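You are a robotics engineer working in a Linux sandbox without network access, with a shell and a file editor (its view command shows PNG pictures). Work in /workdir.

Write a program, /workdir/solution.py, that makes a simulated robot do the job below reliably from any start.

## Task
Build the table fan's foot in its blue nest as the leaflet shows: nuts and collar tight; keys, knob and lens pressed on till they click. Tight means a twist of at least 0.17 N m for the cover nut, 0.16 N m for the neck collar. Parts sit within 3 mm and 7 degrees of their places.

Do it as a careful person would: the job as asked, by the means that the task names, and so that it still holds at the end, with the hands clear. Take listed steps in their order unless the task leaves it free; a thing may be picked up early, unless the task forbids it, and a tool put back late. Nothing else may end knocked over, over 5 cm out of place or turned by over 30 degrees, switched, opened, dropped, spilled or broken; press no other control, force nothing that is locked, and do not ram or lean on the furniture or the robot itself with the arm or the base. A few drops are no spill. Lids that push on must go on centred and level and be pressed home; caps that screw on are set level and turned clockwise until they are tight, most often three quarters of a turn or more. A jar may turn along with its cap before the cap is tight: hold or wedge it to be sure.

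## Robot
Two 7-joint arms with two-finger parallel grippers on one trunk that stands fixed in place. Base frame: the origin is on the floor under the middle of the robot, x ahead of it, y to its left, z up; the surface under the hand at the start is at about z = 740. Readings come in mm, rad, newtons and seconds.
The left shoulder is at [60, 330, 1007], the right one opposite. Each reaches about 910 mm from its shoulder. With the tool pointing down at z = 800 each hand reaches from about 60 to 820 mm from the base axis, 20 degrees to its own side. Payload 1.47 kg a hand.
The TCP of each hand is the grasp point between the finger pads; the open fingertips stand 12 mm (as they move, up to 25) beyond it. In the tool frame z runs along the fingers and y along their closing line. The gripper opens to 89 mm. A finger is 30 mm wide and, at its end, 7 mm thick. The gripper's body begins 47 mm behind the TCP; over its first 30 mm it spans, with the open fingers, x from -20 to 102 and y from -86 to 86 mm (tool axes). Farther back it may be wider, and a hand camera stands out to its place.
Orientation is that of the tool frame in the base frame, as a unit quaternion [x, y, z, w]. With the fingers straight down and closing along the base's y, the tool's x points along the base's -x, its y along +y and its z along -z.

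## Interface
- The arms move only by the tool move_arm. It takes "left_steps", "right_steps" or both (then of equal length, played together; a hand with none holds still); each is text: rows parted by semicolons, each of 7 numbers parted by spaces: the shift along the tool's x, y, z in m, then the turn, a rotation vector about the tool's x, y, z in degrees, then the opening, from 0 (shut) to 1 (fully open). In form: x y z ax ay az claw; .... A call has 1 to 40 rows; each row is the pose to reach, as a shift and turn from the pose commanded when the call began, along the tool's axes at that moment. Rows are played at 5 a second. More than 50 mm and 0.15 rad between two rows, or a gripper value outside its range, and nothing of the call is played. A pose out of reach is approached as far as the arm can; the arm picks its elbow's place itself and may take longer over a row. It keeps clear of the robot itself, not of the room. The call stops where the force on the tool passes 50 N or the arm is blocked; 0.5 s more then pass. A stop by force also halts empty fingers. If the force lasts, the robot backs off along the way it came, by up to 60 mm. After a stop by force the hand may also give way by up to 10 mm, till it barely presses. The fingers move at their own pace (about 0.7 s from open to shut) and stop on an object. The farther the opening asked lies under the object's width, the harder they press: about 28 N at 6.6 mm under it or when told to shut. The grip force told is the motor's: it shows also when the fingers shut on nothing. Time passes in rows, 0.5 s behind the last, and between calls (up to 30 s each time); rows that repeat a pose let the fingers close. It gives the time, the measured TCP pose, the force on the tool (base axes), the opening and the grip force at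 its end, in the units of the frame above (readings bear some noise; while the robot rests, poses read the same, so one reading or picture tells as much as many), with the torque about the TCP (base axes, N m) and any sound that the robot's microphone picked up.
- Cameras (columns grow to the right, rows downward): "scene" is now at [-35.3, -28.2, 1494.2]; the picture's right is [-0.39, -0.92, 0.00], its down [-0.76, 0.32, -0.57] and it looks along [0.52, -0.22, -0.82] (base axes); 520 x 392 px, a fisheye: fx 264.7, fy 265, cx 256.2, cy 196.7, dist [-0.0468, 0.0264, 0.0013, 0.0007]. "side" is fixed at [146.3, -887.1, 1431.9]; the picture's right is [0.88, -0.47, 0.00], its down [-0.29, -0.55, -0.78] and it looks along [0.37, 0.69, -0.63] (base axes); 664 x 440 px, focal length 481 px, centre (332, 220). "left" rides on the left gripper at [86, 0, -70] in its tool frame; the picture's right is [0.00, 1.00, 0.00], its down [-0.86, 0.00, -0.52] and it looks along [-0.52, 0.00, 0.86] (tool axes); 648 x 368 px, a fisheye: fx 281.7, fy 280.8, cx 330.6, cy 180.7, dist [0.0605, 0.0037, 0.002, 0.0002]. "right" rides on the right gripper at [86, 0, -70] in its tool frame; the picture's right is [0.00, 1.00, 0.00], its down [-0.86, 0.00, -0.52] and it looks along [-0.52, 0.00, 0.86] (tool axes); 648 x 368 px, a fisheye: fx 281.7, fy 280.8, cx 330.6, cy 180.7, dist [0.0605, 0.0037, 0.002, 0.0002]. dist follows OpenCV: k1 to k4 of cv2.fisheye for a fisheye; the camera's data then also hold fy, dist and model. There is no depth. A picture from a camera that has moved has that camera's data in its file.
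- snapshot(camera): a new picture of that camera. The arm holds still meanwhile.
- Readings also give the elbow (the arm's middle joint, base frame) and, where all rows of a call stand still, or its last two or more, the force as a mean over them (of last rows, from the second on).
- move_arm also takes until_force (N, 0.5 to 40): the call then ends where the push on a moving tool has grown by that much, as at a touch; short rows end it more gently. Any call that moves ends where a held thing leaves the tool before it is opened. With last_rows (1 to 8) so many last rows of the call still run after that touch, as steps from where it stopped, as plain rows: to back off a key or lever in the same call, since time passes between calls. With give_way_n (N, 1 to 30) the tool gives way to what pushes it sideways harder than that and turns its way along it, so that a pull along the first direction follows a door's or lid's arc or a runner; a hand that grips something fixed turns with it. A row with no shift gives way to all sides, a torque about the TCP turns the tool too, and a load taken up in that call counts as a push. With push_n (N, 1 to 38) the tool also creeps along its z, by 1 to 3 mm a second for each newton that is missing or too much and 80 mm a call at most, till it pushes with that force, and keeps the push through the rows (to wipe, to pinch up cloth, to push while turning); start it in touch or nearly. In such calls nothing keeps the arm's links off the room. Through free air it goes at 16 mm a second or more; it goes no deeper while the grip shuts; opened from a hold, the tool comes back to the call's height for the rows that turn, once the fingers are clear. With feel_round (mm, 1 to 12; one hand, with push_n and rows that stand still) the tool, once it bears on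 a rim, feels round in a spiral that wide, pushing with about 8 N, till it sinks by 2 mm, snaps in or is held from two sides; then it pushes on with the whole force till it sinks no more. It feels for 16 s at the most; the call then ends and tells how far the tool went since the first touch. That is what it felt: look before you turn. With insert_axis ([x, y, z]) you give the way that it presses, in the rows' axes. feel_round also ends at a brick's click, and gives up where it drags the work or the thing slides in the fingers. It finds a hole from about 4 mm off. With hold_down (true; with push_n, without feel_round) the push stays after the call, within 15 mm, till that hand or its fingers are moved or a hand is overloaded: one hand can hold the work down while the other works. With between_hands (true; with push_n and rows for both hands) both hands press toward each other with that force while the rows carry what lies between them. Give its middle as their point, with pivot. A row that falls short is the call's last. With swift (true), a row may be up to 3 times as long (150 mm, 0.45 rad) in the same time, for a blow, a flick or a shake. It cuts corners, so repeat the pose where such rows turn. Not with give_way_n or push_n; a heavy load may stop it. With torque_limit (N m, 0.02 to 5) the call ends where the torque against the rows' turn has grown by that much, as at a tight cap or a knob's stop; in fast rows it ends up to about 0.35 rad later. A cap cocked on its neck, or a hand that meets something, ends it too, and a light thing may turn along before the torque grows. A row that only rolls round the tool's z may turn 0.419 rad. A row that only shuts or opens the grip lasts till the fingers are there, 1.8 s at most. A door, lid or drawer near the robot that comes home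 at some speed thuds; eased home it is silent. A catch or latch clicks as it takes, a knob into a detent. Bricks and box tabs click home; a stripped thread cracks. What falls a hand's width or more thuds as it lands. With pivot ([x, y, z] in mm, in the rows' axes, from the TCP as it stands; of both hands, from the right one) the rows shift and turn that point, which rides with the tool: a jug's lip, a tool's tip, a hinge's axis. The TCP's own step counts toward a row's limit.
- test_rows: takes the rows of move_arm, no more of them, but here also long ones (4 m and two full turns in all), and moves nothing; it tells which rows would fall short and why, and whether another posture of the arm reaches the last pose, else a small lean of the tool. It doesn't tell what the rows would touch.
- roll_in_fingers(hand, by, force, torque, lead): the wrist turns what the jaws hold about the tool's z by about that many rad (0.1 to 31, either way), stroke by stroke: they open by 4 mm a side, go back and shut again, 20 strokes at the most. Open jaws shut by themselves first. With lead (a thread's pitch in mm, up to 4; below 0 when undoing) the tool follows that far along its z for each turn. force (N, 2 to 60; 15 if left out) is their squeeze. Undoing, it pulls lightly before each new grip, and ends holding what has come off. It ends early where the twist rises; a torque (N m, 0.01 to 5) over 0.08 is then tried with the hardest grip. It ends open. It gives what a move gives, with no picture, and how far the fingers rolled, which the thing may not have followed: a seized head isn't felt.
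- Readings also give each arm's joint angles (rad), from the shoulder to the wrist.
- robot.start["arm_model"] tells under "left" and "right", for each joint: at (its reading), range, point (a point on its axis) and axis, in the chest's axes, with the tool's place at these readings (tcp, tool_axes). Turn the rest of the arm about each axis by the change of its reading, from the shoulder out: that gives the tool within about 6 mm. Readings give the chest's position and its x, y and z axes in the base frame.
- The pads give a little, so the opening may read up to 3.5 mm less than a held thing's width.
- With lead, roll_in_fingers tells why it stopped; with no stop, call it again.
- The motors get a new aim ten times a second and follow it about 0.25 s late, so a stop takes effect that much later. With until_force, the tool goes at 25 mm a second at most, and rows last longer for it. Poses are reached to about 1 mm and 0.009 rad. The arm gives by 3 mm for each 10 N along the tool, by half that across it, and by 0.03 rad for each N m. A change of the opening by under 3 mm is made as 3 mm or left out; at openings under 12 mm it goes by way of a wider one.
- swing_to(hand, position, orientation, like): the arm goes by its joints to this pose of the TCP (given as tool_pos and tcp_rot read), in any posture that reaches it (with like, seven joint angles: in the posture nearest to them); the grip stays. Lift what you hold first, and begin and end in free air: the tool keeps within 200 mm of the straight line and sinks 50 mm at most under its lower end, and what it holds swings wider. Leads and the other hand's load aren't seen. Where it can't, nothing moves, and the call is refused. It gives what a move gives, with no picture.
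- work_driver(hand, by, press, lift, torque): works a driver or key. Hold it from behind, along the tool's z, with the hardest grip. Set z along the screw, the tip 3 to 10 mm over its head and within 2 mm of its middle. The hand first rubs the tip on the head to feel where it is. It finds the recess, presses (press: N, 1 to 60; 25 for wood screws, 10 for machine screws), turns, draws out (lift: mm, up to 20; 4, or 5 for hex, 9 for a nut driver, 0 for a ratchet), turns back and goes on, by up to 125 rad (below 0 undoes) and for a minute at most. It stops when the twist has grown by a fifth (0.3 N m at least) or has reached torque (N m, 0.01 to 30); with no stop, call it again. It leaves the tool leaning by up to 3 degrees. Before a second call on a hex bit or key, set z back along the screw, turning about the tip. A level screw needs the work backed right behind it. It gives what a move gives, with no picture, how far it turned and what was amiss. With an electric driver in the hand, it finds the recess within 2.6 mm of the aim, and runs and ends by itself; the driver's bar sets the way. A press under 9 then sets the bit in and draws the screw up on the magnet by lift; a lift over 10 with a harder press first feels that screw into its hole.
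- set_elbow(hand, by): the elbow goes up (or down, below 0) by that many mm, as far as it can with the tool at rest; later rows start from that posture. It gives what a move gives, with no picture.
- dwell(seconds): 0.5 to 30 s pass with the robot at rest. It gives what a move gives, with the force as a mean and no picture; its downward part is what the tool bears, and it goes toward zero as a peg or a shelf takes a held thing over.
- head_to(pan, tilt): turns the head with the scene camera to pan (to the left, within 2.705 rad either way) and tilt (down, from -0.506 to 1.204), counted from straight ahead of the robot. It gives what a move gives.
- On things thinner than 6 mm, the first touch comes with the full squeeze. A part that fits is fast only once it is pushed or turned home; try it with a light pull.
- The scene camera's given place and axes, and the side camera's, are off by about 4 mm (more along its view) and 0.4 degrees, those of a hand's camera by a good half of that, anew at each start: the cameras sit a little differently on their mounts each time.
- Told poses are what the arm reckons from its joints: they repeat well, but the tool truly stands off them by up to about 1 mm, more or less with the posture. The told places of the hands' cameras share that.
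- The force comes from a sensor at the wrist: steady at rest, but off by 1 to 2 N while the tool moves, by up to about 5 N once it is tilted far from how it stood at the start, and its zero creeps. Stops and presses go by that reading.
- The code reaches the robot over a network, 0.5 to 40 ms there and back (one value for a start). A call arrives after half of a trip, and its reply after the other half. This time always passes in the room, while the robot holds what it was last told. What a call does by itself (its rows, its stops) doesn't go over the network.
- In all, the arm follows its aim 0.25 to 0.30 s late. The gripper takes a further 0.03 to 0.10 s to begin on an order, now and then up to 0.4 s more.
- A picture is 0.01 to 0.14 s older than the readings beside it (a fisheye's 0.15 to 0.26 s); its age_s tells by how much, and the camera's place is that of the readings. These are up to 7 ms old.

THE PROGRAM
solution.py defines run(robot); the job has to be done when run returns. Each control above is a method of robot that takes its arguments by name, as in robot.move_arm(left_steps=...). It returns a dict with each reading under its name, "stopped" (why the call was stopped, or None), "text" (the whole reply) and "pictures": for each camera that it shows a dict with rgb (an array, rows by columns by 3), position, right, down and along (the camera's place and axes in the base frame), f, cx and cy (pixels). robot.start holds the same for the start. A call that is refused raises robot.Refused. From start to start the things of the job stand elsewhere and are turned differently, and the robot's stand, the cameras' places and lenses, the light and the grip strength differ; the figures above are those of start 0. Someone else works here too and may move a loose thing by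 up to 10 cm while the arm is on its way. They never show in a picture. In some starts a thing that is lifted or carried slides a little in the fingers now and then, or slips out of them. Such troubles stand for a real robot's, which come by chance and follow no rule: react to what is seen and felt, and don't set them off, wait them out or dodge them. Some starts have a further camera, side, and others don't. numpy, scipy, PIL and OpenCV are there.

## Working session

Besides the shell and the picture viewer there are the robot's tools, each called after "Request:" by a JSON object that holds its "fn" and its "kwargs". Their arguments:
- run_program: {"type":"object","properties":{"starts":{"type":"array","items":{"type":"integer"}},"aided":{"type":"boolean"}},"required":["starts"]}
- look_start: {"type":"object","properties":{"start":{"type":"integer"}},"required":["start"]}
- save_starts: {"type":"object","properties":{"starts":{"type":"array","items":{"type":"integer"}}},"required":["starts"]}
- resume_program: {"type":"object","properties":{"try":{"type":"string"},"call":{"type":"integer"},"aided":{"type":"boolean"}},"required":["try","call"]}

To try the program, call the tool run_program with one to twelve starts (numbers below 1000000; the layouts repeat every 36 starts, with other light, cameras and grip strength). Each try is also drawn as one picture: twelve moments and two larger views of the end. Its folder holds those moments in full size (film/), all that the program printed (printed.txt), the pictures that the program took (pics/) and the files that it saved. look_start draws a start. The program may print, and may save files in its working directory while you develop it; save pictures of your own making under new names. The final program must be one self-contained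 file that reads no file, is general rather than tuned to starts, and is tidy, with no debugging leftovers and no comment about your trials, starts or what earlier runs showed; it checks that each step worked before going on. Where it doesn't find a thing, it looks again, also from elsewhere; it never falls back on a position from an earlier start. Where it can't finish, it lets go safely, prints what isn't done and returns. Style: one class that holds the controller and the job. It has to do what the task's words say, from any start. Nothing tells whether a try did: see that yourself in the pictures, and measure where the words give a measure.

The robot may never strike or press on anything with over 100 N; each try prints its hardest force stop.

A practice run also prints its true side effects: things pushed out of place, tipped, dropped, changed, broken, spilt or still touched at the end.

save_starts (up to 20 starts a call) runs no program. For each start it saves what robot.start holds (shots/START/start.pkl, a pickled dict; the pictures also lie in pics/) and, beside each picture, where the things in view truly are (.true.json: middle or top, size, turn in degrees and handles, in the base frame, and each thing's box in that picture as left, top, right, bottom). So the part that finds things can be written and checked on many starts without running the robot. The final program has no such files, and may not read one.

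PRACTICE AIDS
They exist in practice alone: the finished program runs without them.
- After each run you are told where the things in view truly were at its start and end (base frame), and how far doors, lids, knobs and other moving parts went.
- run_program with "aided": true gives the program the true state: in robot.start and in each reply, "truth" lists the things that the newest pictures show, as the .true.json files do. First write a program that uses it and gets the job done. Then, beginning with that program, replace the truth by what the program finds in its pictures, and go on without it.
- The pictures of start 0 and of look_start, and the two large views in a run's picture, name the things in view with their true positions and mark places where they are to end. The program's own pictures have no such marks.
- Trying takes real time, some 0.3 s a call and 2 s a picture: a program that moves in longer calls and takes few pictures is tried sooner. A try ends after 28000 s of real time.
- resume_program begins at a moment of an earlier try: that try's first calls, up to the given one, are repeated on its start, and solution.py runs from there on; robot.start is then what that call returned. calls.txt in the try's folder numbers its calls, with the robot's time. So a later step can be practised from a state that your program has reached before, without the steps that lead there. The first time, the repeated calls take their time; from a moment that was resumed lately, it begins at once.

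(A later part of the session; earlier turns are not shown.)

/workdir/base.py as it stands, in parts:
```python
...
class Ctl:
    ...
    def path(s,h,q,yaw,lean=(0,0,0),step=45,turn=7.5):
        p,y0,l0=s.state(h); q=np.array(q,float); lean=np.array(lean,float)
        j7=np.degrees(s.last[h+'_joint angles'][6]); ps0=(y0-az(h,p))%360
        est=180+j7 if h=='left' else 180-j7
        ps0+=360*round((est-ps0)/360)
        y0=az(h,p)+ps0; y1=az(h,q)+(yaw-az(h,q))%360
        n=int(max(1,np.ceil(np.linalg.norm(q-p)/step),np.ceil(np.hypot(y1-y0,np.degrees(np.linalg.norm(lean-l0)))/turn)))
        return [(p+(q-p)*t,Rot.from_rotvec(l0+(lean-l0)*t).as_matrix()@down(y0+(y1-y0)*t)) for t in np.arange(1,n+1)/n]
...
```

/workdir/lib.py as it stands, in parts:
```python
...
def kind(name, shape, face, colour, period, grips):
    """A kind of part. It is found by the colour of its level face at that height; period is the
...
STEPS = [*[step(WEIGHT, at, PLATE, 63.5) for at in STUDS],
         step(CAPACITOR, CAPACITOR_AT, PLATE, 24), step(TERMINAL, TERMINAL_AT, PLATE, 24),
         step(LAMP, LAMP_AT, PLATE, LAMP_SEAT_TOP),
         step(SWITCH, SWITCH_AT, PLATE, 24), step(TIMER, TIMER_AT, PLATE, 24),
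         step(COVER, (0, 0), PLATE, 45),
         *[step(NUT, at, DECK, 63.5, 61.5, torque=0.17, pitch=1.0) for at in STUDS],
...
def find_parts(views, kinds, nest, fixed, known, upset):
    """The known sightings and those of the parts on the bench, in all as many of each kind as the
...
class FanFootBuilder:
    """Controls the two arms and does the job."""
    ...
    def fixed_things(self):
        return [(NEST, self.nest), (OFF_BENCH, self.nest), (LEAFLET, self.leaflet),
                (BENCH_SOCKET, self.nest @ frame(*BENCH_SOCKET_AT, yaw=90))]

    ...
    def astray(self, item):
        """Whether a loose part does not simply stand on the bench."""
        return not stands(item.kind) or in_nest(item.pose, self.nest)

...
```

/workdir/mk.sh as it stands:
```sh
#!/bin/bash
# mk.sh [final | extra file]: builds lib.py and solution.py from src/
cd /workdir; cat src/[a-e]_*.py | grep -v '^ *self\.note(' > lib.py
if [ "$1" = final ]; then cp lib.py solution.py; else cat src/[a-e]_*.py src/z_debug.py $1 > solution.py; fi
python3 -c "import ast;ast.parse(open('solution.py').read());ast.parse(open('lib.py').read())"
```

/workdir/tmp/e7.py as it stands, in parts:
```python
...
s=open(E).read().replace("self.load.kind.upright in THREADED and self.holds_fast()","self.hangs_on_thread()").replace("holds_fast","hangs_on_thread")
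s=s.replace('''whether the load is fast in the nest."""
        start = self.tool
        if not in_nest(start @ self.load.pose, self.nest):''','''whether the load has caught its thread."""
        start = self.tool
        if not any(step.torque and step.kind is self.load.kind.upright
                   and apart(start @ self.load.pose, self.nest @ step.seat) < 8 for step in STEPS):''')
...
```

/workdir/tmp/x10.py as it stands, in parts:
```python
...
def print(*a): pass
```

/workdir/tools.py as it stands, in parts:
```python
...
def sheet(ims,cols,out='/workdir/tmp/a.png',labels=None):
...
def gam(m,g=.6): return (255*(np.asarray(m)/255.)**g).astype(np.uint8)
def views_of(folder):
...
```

```bash
cd /workdir && cat > tmp/x12.py <<'EOF'
_ALL = list(STEPS)
STEPS[:] = [_ALL[i] for i in (0, 1, 7, 8, 9, 17, 18)]
def _take_stock(self, views, upset=None):
    kept = [item for item in self.loose if self.astray(item)]
    wanted = [s.kind for s in _ALL]
    for b in self.built:
        wanted.pop([id(k) for k in wanted].index(id(b.kind)))
    self.loose = find_parts(views, wanted, self.nest, self.fixed_things(), kept, upset)
FanFootBuilder.take_stock = _take_stock
CAP = 1800; MOST = 4
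EOF
./mk.sh tmp/x12.py && python3 -c "
import lib
print([ (i,s.kind.name) for i,s in enumerate(lib.STEPS)])"; cat nn.sh; cat tmp/show.py
```

```text
[(0, 'weight'), (1, 'weight'), (2, 'capacitor'), (3, 'terminal block'), (4, 'lamp'), (5, 'switch'), (6, 'timer'), (7, 'cover'), (8, 'nut'), (9, 'nut'), (10, 'red key'), (11, 'white key'), (12, 'yellow key'), (13, 'blue key'), (14, 'trim ring'), (15, 'lens'), (16, 'knob'), (17, 'tube'), (18, 'collar')]
#!/bin/bash
# nn.sh run from to [exclude regex]
sed "s/{'width': \([0-9]*\).*'aside': \([-0-9.]*\).*}/w\1 a\2/; s/; the commanded pose is now the measured one//; s/ 0.00 0.00 0.00\]/]/g; s/-0.00/0/g; s/ 0.00/ 0/g; s/it sank and bears again, or is held from two sides/SANK/; s/the \(left\|right\) tool went since the first touch/went/" runs/$1/notes.txt | awk -v a=${2:-0} -v b=${3:-99999} '$1>=a && $1<=b' | grep -v "${4:-^$}" | cut -c1-${5:-200}
# show.py RUN_FOLDER t0 t1 [cols] : the program's pictures in a time span
import sys; sys.path.insert(0,'/workdir')
from tools import *
V,D=views_of('/workdir/runs/'+sys.argv[1]); a,b=float(sys.argv[2]),float(sys.argv[3])
V=[v for v in V if a<=v.time<=b][:int(sys.argv[5]) if len(sys.argv)>5 else 6]
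sheet([gam(v.rgb,.8) for v in V],int(sys.argv[4]) if len(sys.argv)>4 else 2,labels=[f'{v.time:.0f} {v.where[0]} {v.hand}' for v in V])
```

Request:
{"fn": "run_program", "kwargs": {"starts": [131,128,121]}}

```text
start 131: the program ran to its end; ended at 1089 s after 432 calls; force stops 0; side effects: none; picture: runs/036_start131/film.png
truly, at the start (base frame, mm): iron weight middle [716.0, 220.0, 750.0], turned -8.0 degrees; iron weight middle [791.0, 298.0, 750.0], turned 12.0 degrees; run capacitor middle [567.0, 255.0, 756.0], turned -6.0 degrees; terminal block middle [512.0, 400.0, 749.0], turned 57.0 degrees; speed switch middle [733.0, 389.0, 764.0], turned 88.0 degrees; clockwork timer middle [605.0, 306.0, 766.0], turned -89.0 degrees; pilot lamp middle [579.0, 462.0, 763.0], turned 81.0 degrees; top cover middle [746.0, -189.0, 770.0], turned -90.0 degrees; trim ring middle [536.0, -88.0, 744.0], turned -104.0 degrees; neck tube middle [448.0, -176.0, 775.0], turned 23.0 degrees; cover nut middle [475.0, 464.0, 746.0], turned 141.0 degrees; cover nut middle [483.0, 544.0, 746.0], turned -105.0 degrees; piano key middle [419.0, 267.0, 747.0], turned 134.0 degrees; piano key middle [726.0, 28.0, 747.0], turned 145.0 degrees; piano key middle [481.0, 335.0, 747.0], turned 145.0 degrees; piano key middle [709.0, 305.0, 747.0], turned 60.0 degrees
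truly, at the end (base frame, mm): iron weight middle [621.0, 168.0, 766.0], turned -18.0 degrees; iron weight middle [621.0, 32.0, 766.0], turned -9.0 degrees; run capacitor middle [567.0, 255.0, 756.0], turned -6.0 degrees; terminal block middle [512.0, 400.0, 749.0], turned 57.0 degrees; speed switch middle [733.0, 389.0, 764.0], turned 88.0 degrees; clockwork timer middle [605.0, 306.0, 766.0], turned -89.0 degrees; pilot lamp middle [579.0, 462.0, 763.0], turned 81.0 degrees; top cover middle [585.0, 101.0, 786.0], turned -91.0 degrees; trim ring middle [536.0, -88.0, 744.0], turned -104.0 degrees; neck tube middle [623.0, 100.0, 829.0], turned 53.0 degrees; cover nut middle [621.0, 168.0, 800.0], turned 75.0 degrees; cover nut middle [621.0, 32.0, 800.0], turned 177.0 degrees; piano key middle [419.0, 267.0, 747.0], turned 134.0 degrees; piano key middle [726.0, 28.0, 747.0], turned 145.0 degrees; piano key middle [481.0, 335.0, 747.0], turned 145.0 degrees; piano key middle [709.0, 305.0, 747.0], turned 60.0 degrees
built 7 real 1248 cpu 31

start 128: the program ran to its end; ended at 1356 s after 576 calls; force stops 0; side effects: none; picture: runs/036_start128/film.png
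truly, at the start (base frame, mm): iron weight middle [799.0, 287.0, 750.0], turned 66.0 degrees; iron weight middle [679.0, 214.0, 750.0], turned -43.0 degrees; run capacitor middle [656.0, 99.0, 756.0], turned -3.0 degrees; terminal block middle [715.0, 151.0, 749.0], turned 19.0 degrees; speed switch middle [351.0, 147.0, 764.0], turned 89.0 degrees; clockwork timer middle [489.0, 223.0, 766.0], turned -118.0 degrees; pilot lamp middle [438.0, 309.0, 763.0], turned 49.0 degrees; top cover middle [684.0, -455.0, 770.0], turned -92.0 degrees; trim ring middle [669.0, -140.0, 744.0], turned -165.0 degrees; neck tube middle [496.0, -339.0, 775.0], turned -86.0 degrees; cover nut middle [530.0, 392.0, 746.0], turned 11.0 degrees; cover nut middle [664.0, 52.0, 746.0], turned 102.0 degrees; piano key middle [425.0, -273.0, 747.0], turned -60.0 degrees; piano key middle [384.0, -91.0, 747.0], turned 108.0 degrees; piano key middle [673.0, -59.0, 747.0], turned -71.0 degrees; piano key middle [692.0, 0.0, 747.0], turned 125.0 degrees
truly, at the end (base frame, mm): iron weight middle [571.0, -119.0, 766.0], turned 25.0 degrees; iron weight middle [572.0, 17.0, 766.0], turned -63.0 degrees; run capacitor middle [656.0, 99.0, 756.0], turned -3.0 degrees; terminal block middle [715.0, 151.0, 749.0], turned 19.0 degrees; speed switch middle [351.0, 147.0, 764.0], turned 89.0 degrees; clockwork timer middle [489.0, 223.0, 766.0], turned -118.0 degrees; pilot lamp middle [438.0, 309.0, 763.0], turned 49.0 degrees; top cover middle [535.0, -51.0, 786.0], turned -90.0 degrees; trim ring middle [669.0, -140.0, 744.0], turned -165.0 degrees; neck tube middle [573.0, -51.0, 829.0], turned -57.0 degrees; cover nut middle [571.0, 18.0, 800.0], turned -45.0 degrees; cover nut middle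 [571.0, -118.0, 800.0], turned -37.0 degrees; piano key middle [425.0, -273.0, 747.0], turned -60.0 degrees; piano key middle [384.0, -91.0, 747.0], turned 108.0 degrees; piano key middle [673.0, -59.0, 747.0], turned -71.0 degrees; piano key middle [692.0, 0.0, 747.0], turned 125.0 degrees
Trying again: the nut has slid in the fingers
Trying again: the nut slipped out
Trying again: the collar has slid in the fingers
built 7 real 1442 cpu 94

start 121: the program ran to its end; ended at 1085 s after 406 calls; force stops 0; side effects: none; picture: runs/036_start121/film.png
truly, at the start (base frame, mm): iron weight middle [771.0, 53.0, 750.0], turned -26.0 degrees; iron weight middle [732.0, -108.0, 750.0], turned -33.0 degrees; run capacitor middle [719.0, 283.0, 756.0], turned -156.0 degrees; terminal block middle [469.0, 89.0, 749.0], turned -110.0 degrees; speed switch middle [792.0, 256.0, 764.0], turned 104.0 degrees; clockwork timer middle [482.0, 306.0, 766.0], turned -170.0 degrees; pilot lamp middle [529.0, 95.0, 763.0], turned 169.0 degrees; top cover middle [713.0, -367.0, 770.0], turned -4.0 degrees; trim ring middle [511.0, -352.0, 744.0], turned 161.0 degrees; neck tube middle [528.0, -220.0, 775.0], turned 110.0 degrees; cover nut middle [555.0, 279.0, 746.0], turned -26.0 degrees; cover nut middle [561.0, 159.0, 746.0], turned 48.0 degrees; piano key middle [707.0, -238.0, 747.0], turned 47.0 degrees; piano key middle [439.0, 28.0, 747.0], turned -23.0 degrees; piano key middle [549.0, -431.0, 747.0], turned 154.0 degrees; piano key middle [488.0, 194.0, 747.0], turned 54.0 degrees
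truly, at the end (base frame, mm): iron weight middle [620.0, -118.0, 766.0], turned -66.0 degrees; iron weight middle [621.0, 18.0, 766.0], turned -24.0 degrees; run capacitor middle [719.0, 283.0, 756.0], turned -156.0 degrees; terminal block middle [469.0, 89.0, 749.0], turned -110.0 degrees; speed switch middle [792.0, 256.0, 764.0], turned 104.0 degrees; clockwork timer middle [482.0, 306.0, 766.0], turned -170.0 degrees; pilot lamp middle [529.0, 95.0, 763.0], turned 169.0 degrees; top cover middle [584.0, -50.0, 786.0], turned -90.0 degrees; trim ring middle [511.0, -352.0, 744.0], turned 161.0 degrees; neck tube middle [622.0, -50.0, 829.0], turned 130.0 degrees; cover nut middle [621.0, -118.0, 800.0], turned -66.0 degrees; cover nut middle [621.0, 18.0, 800.0], turned 23.0 degrees; piano key middle [707.0, -238.0, 747.0], turned 47.0 degrees; piano key middle [439.0, 28.0, 747.0], turned -23.0 degrees; piano key middle [549.0, -431.0, 747.0], turned 154.0 degrees; piano key middle [488.0, 194.0, 747.0], turned 54.0 degrees
Trying again: the nut is not between the fingers
built 7 real 1226 cpu 44
```

```bash
cd /workdir; for r in 036_start131 036_start128 036_start121; do echo == $r; t=$(grep -n " collar " runs/$r/notes.txt | head -1 | cut -d: -f2 | awk '{print $1}'); ./nn.sh $r $t 9999 "seen\|astride\|nest \[" 230; done; echo; ./nn.sh 036_start121 0 9999 | grep "rolled\|pulled\|TROUBLE"
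```

```text
== 036_start131
 843.2 #337   inspected [-0.39 -0.23 0.09] 0.42
 843.2 #337 collar left w45 a-9.8 14 False [716.6 -33.2 739.9] 4.74
 866.0 #350   gripped 44.00 [0.49 -0.52 0] 0.60 [0.87 -0.52 -0.66 0.06 -0.05 0]
 881.3 #355   set down [725.2 180.2 740.9 0.13 -0.13 -40.1]
 885.5 #358 collar left w45 a0 0 True [725.2 180.2 739.9 0 0 -40.1] 11.00
 902.7 #369   gripped 43.60 [-0.32 -0.22 0] 0.55 [-0.15 -0.22 0.33 0.22 0.13 0]
 909.8 #375   slide -0.25 43.60
 918.1 #380   lowered [0.27 -0.01 -45.9 -0.20 0.11 0.07] [0.13 -0.03 -1.10]
 923.5 #384   lowered [-0.29 0.36 -45.3 -0.20 0.11 0.07] [0.32 -0.16 -1.00]
 930.5 #390   tried [0.00 0] [0.41 -0.04 -45.8 0.45 -0.13 0.07] [-0.22 -1.63 0.01]
 938.0 #396   tried [-0.80 0] [-1.24 -0.19 -40.7 0.08 -0.31 0.07] [-0.27 -1.54 0.30]
 945.0 #397   lowered [-0.78 -0.38 -4.48 -0.02 -0.26 0.07] [-0.04 -0.13 -0.40]
 955.0 #403   centred 43.60 [2.35 -2.45 -0.11]
 965.0 #410   centred 43.60 [-2.44 -2.57 0.12]
1022.2 #417   rolled 835.20 fingers rolled: 13.003 / strokes: 6
1064.3 #423   rolled 834.30 fingers rolled: 5.707 / strokes: 5 / stopped: the twist at the wrist rose to the torque asked for
1078.7 #426   rolled 834.70 fingers rolled: 0.017 / strokes: 2 / stopped: the twist at the wrist rose to the torque asked for
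== 036_start128
1101.0 #464   inspected [0.20 0.43 0.21] 0.46
1101.0 #464 collar right w45 a0 0 True [412.2 -216.2 740.6] 11.00
1121.9 #478   gripped 44.10 [0.11 -0.07 0] 0.54 [-0.22 -0.07 0.11 0.09 -0.13 0]
1130.4 #484   slide -1.00 43.50
1130.4 #484 TROUBLE the collar has slid in the fingers
1132.0 #486   pulled 3.30 [0.57 -0.22 0.50]
1143.8 #489   set down [412.4 -215.7 739.9 0.12 -0.23 20.15]
1148.2 #492 collar right w45 a0 0 True [412.4 -215.7 739.6 0 0 20.15] 11.00
1165.7 #504   gripped 43.50 [-0.24 -0.21 0] 0.51 [-0.59 -0.21 0.52 0.23 -0.04 0]
1173.4 #510   slide -0.25 43.50
1181.3 #515   lowered [-0.23 -0.34 -46.2 0.05 -0.25 -0.18] [-0.14 -0.04 -0.80]
1187.9 #520   lowered [-0.38 0.21 -46.2 0.02 -0.36 -0.18] [0.23 0.21 -0.60]
1195.2 #526   tried [0.00 0] [0.27 0.53 -45.2 0.03 0.11 0.04] [0.52 -0.30 0.30]
1202.4 #532   tried [-0.80 0] [-0.34 -0.73 -46.3 0.03 0.11 0.04] [0.66 -0.26 -0.10]
1209.8 #538   tried [0.80 0] [0.91 0.04 -41.7 0.03 0.11 0.04] [0.76 -0.09 0]
1217.0 #539   lowered [0.96 0.13 -4.52 -0.19 0.17 0.04] [1.26 -1.21 1.60]
1226.9 #545   centred 43.10 [-0.01 0.58 0.10]
1236.8 #552   centred 43.10 [-0.60 0.35 -0.10]
1284.1 #558   rolled 834.30 fingers rolled: 13.003 / strokes: 5
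1325.9 #564   rolled 833.90 fingers rolled: 5.794 / strokes: 5 / stopped: the twist at the wrist rose to the torque asked for
1344.1 #570   rolled 833.60 fingers rolled: 0.017 / strokes: 2 / stopped: the twist at the wrist rose to the torque asked for
== 036_start121
 900.9 #342   inspected [-0.11 -1.06 -0.02] 0.45
 900.9 #342 collar right w45 a0 0 True [650.9 -227.9 740.1] 10.91
 920.5 #355   gripped 43.50 [0.33 0.24 0] 0.47 [0.05 0.24 -0.66 -0.11 -0.02 0]
 927.3 #361   slide -0.25 43.50
 935.5 #366   lowered [-0.14 -0.32 -45.4 -0.19 0.17 0.07] [-0.26 0.15 -0.40]
 938.6 #368   lowered [0.18 -0.16 -42.6 -0.19 0.17 0.07] [-0.14 -0.04 -0.10]
 945.9 #369   lowered [-0.35 -0.08 -4.37 -0.05 0.25 0.07] [-0.12 0.19 -0.50]
 955.9 #375   centred 43.50 [-1.21 -2.88 -0.79]
 965.9 #382   centred 43.50 [0.02 1.84 0.19]
1014.4 #389   rolled 838.60 fingers rolled: 13.003 / strokes: 5
1057.3 #395   rolled 835.60 fingers rolled: 5.603 / strokes: 5 / stopped: the twist at the wrist rose to the torque asked for
1074.1 #400   rolled 836.10 fingers rolled: 0.017 / strokes: 2 / stopped: the twist at the wrist rose to the torque asked for

 319.8 #191   pulled 1.40 [-3.39 -1.70 4.11]
 373.7 #197   rolled 828.60 fingers rolled: 13.003 / strokes: 5
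 437.5 #203   rolled 827.30 fingers rolled: 13.003 / strokes: 6
 489.3 #209   rolled 825.40 fingers rolled: 10.123 / strokes: 6 / stopped: the twist at the wrist rose to the torque asked for
 506.1 #215   rolled 823.60 fingers rolled: 0.017 / strokes: 2 / stopped: the twist at the wrist rose to the torque asked for
 570.1 #247 TROUBLE the nut is not between the fingers
 644.4 #285   pulled 0 [-1.28 0.22 -0.09]
 695.3 #288   rolled 829.80 fingers rolled: 13.003 / strokes: 5
 749.1 #294   rolled 826.10 fingers rolled: 13.003 / strokes: 5
 807.0 #300   rolled 824.40 fingers rolled: 9.652 / strokes: 6 / stopped: the twist at the wrist rose to the torque asked for
 847.1 #306   rolled 823.40 fingers rolled: 3.718 / strokes: 5 / stopped: the twist at the wrist rose to the torque asked for
 863.9 #312   rolled 822.70 fingers rolled: 0.0 / strokes: 2 / stopped: the twist at the wrist rose to the torque asked for
1014.4 #389   rolled 838.60 fingers rolled: 13.003 / strokes: 5
1057.3 #395   rolled 835.60 fingers rolled: 5.603 / strokes: 5 / stopped: the twist at the wrist rose to the torque asked for
1074.1 #400   rolled 836.10 fingers rolled: 0.017 / strokes: 2 / stopped: the twist at the wrist rose to the torque asked for
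```

```bash
cd /workdir && ./nn.sh 036_start121 505 700 "" 250; grep -n "" runs/036_start121/calls.txt | sed -n 280,290p | cut -c1-330; ls runs/036_start121 runs/036_start121/film
```

```text
 506.1 #215   rolled 823.60 fingers rolled: 0.017 / strokes: 2 / stopped: the twist at the wrist rose to the torque asked for
 511.2 #219 nut left w23 a 0 False [555.8 278.3 740.1] 7.23
 528.4 #223   seen [-0.75 0.20 0] 0.90 0.84
 535.5 #227   astride [0.23 -0.27 0] 0.80 [-0.05 -0.15 -0.29] 0.83
 539.8 #231   gripped 21.90 [-0.21 0.06 0] 0.75 [0.13 0.06 0 0.12 -0.10 0]
 550.8 #236   set down [446.6 228.9 739.8 0.11 -0.11 -9.76]
 554.6 #239 nut right w23 a0 0 True [446.6 228.9 740.1 0 0 -9.76] 11.00
 563.0 #243   seen [2.13 0.21 0.10 0 0 9.76] 0.94 0.89
 570.1 #247   astride [0.00 0 0] 0 [0.13 0 0.41] 0.41
 570.1 #247 TROUBLE the nut is not between the fingers
 592.8 #258   examined -3 [424.7 149.9 740.1] [0.00 0 1.00] 0.85 0.92 0
 608.5 #264   examined -3 [424.5 149.5 740.1] [0.00 0 1.00] 0.77 0.87 0
 608.5 #264 nut right w23 a0 0 True [424.5 149.5 740.1] 10.98
 617.8 #268   seen [1.65 -0.26 0.10] 0.95 0.90
 624.8 #272   astride [-0.38 0.38 0] 0.81 [0.16 0.20 0.54] 0.85
 628.0 #275   gripped 21.30 [0.30 -0.43 0] 0.72 [0.16 -0.43 0.03 0.03 -0.25 0]
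 635.6 #281   slide -0.25 21.30
 635.6 #281   nest [0.87 -0.06 0.04 0.14 -0.07 0.01] 0.83
 638.7 #283   lowered [0.36 0.11 -6.32 0.04 -0.23 0] [0.02 0.22 -0.80]
 644.4 #285   pulled 0 [-1.28 0.22 -0.09]
 695.3 #288   rolled 829.80 fingers rolled: 13.003 / strokes: 5
280:280 635.6 s move_arm
281:281 635.6 s snapshot
282:282 636.8 s move_arm
283:283 638.7 s move_arm
284:284 642.9 s move_arm
285:285 644.4 s move_arm
286:286 645.8 s move_arm
287:287 647.0 s move_arm
288:288 695.3 s roll_in_fingers
289:289 696.5 s move_arm
290:290 697.6 s move_arm
runs/036_start121:
calls.txt
film
film.png
log.pkl
notes.txt
pics
printed.txt
solution.py

runs/036_start121/film:
00_0s.png
01_23s.png
02_62s.png
03_87s.png
04_123s.png
05_170s.png
06_243s.png
07_301s.png
08_489s.png
09_618s.png
10_946s.png
11_1085s.png
```

```bash
cd /workdir && grep -h -B1 "pulled" runs/035*/notes.txt runs/036*/notes.txt | grep -v "^--" | awk '{ if ($3=="lowered") {l=$0} else if ($3=="pulled") {print $4,$5,$6,$7, " | ", substr(l, index(l,"lowered")+8); l=""} }' | sort -n | cut -c1-120
```

```text
0.00 [-0.07 2.51 1.89]  |  [-0.22 -0.03 -5.92 -0.03 -0.11 -0.34] [0.67 0.77 2.70]
0.00 [-0.12 0.62 0.50]  |  
0.00 [-0.19 0.80 1.10]  |  [0.04 -0.59 -6.18 -0.02 -0.36 0.21] [0.52 -0.51 0.10]
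0.00 [-0.22 2.08 -0.29]  |  [0.00 0.00 -0.53 0.00 0.00 -0.00] [0.44 -0.06 -0.10]
0.00 [-0.35 1.48 1.10]  |  [0.26 -0.03 -6.49 -0.02 0.11 -0.31] [-0.09 -0.04 -0.30]
0.00 [-0.43 -0.02 1.60]  |  [0.01 0.18 -6.07 0.05 -0.25 0.25] [0.67 -0.04 -0.80]
0.00 [-0.45 0.61 -0.10]  |  [0.01 -0.00 -1.50 0.00 0.00 -0.00] [0.50 -0.30 -0.20]
0.00 [-0.54 0.01 -0.90]  |  [-0.11 0.19 -6.39 0.25 0.03 -0.11] [-0.19 -0.23 -0.50]
0.00 [-0.54 0.21 -0.10]  |  [0.37 -0.16 -5.71 0.11 0.04 0.28] [-0.64 -0.01 -0.50]
0.00 [-0.62 0.45 2.10]  |  [-0.32 0.00 -4.09 -0.06 0.10 -0.25] [0.22 -0.01 -0.30]
0.00 [-0.68 0.99 1.10]  |  [-0.14 0.14 -6.71 0.08 -0.14 -0.29] [0.10 0.17 -0.40]
0.00 [-0.71 1.44 0.79]  |  [0.20 0.29 -6.36 0.22 -0.06 -0.13] [0.08 0.53 -0.80]
0.00 [-0.71 1.49 0.50]  |  [-0.31 0.01 -6.21 0.09 -0.13 0.08] [-0.31 0.01 1.20]
0.00 [-0.85 0.35 0.80]  |  [-0.10 -0.20 -6.24 -0.23 -0.04 0.13] [-0.10 0.28 -0.60]
0.00 [-0.93 -0.19 0.20]  |  [-0.01 -0.42 -4.26 0.03 0.11 -0.03] [-0.19 -0.12 -0.30]
0.00 [-0.95 0.31 -0.90]  |  [-0.88 -0.09 -3.67 0.00 0.00 0.38] [0.41 0.17 -0.30]
0.00 [-1.10 1.10 0.70]  |  [0.06 0.22 -3.83 -0.06 0.22 -0.20] [0.59 0.58 -0.90]
0.00 [-1.22 0.45 0.89]  |  [0.43 0.20 -4.28 0.45 0.15 0.20] [0.82 -0.06 -0.30]
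0.00 [-1.28 0.22 -0.09]  |  [0.36 0.11 -6.32 0.04 -0.23 -0.00] [0.02 0.22 -0.80]
0.00 [-1.69 -2.64 4.01]  |  [0.89 0.37 -3.40 0.01 0.11 0.15] [1.44 -0.46 2.70]
0.00 [-1.74 -0.19 -0.10]  |  [0.01 0.00 -3.06 -0.00 -0.00 0.00] [0.45 -0.03 -0.40]
0.00 [-2.08 1.30 -0.08]  |  [-0.01 0.01 -2.73 -0.00 0.00 0.00] [-0.06 -0.21 -0.00]
0.00 [-2.18 0.53 0.69]  |  [1.21 -1.43 -3.64 0.02 0.23 -0.06] [-0.48 0.09 -0.20]
0.00 [-2.50 -0.30 0.39]  |  [0.31 0.03 -5.90 -0.03 0.11 0.07] [-0.36 0.02 -0.50]
0.00 [-2.70 0.41 -0.19]  |  [-0.01 -0.00 -2.74 0.00 -0.00 0.00] [0.47 0.38 0.20]
0.00 [-3.15 -1.15 0.21]  |  [-0.02 -0.71 -6.29 -0.11 -0.04 0.03] [0.12 -0.29 -0.00]
0.00 [-3.16 -2.77 0.20]  |  [0.01 0.00 -1.90 0.00 0.00 -0.00] [-0.01 -0.32 0.10]
0.00 [-3.72 0.04 0.33]  |  [-0.15 -0.56 -6.42 -0.14 -0.08 0.04] [0.42 -1.05 -1.00]
0.00 [0.07 0.66 2.20]  |  [-0.31 -0.13 -5.68 0.11 -0.04 -0.18] [0.18 -0.40 2.90]
0.00 [0.10 1.50 1.90]  |  [0.37 0.57 -4.19 -0.08 -0.14 -0.34] [0.01 -0.22 -0.20]
0.00 [0.16 -1.87 0.51]  |  [-0.27 0.28 -3.87 0.10 0.12 0.19] [0.46 -0.33 -0.80]
0.00 [0.22 0.29 0.70]  |  [-0.17 -0.46 -6.15 0.18 -0.19 -0.25] [-1.45 0.29 -0.80]
0.00 [0.22 1.41 1.19]  |  [0.02 0.13 -6.00 0.33 -0.09 0.09] [0.15 0.27 1.00]
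0.00 [0.25 1.18 0.80]  |  [-0.22 0.23 -6.04 -0.14 -0.08 0.03] [0.29 -0.29 -0.40]
0.00 [0.32 0.01 0.50]  |  [0.26 -0.28 -6.76 0.04 0.11 -0.06] [0.29 -0.12 -0.60]
0.00 [0.39 -1.10 -0.10]  |  
0.00 [0.47 1.55 -0.50]  |  
0.00 [0.53 0.28 1.40]  |  [-0.31 -0.62 -6.05 -0.25 -0.03 0.12] [2.33 -1.58 -1.91]
0.00 [0.59 1.16 1.40]  |  [0.62 -0.08 -6.17 0.13 0.09 -0.13] [0.13 0.06 -0.50]
0.00 [0.79 1.26 -0.29]  |  
0.00 [0.84 0.54 1.60]  |  [0.45 -0.13 -3.99 -0.11 -0.01 -0.10] [0.84 -0.16 1.70]
0.00 [0.89 1.07 1.30]  |  [0.27 -0.16 -6.55 0.18 -0.19 0.04] [0.20 0.09 -0.60]
0.00 [0.92 0.54 0.10]  |  
0.00 [1.09 0.79 0.79]  |  [-0.16 0.08 -3.79 0.15 -0.07 0.22] [0.18 0.41 0.40]
0.00 [1.15 -0.79 0.39]  |  
0.00 [1.34 0.71 -0.00]  |  [0.17 0.07 -6.49 0.40 0.10 -0.16] [2.18 -1.15 -1.99]
0.00 [1.53 -1.09 3.40]  |  [-0.63 0.54 -6.22 -0.15 0.21 -0.37] [-1.38 2.05 -0.40]
0.00 [1.60 0.50 1.20]  |  [0.15 0.25 -6.31 -0.08 -0.14 -0.12] [-0.36 0.02 0.00]
0.00 [1.80 -1.00 -0.21]  |  [-0.14 0.22 -3.91 0.15 -0.07 0.23] [-2.02 -0.39 -0.60]
0.00 [2.26 1.08 0.41]  |  [-0.08 0.11 -5.78 -0.05 0.25 0.11] [0.71 -0.18 -0.80]
0.10 [-1.25 -0.02 0.91]  |  [0.30 -0.37 -6.22 -0.03 -0.11 0.11] [3.31 -0.07 -1.21]
0.10 [0.04 0.57 1.30]  |  [0.80 0.12 -5.83 0.15 0.21 0.09] [0.23 0.02 -0.90]
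0.20 [1.21 -4.02 -3.28]  |  [2.74 0.10 -5.51 0.22 0.06 -0.29] [1.70 0.87 -0.80]
1.40 [-1.53 0.23 3.80]  |  [0.46 0.07 -6.16 -0.47 -0.03 0.08] [1.36 -0.07 -0.40]
1.40 [-3.39 -1.70 4.11]  |  [-0.17 -0.25 -6.12 -0.22 -0.06 -0.19] [0.36 -0.02 -0.30]
3.20 [2.41 -3.24 0.90]  |  
3.30 [0.57 -0.22 0.50]  |  
3.50 [0.29 -0.81 -0.69]  |  
3.90 [0.08 0.72 -0.70]  |  
```

```bash
cd /workdir && cat > tmp/e1.py <<'EOF'
import sys; sys.path.insert(0,'/workdir')
from tools import *
ims=[];labs=[]
for r in sys.argv[1:]:
    V,D=views_of('/workdir/runs/'+r)
    for v in [v for v in V if v.where[0]=='centre'][-2:]:
        ims.append(gam(v.rgb,.8)); labs.append(r)
sheet(ims,2,labels=labs)
EOF
python3 tmp/e1.py 036_start131 036_start128 036_start121; ./mk.sh; awk 'length>120' lib.py
```

```text
(no output)
```

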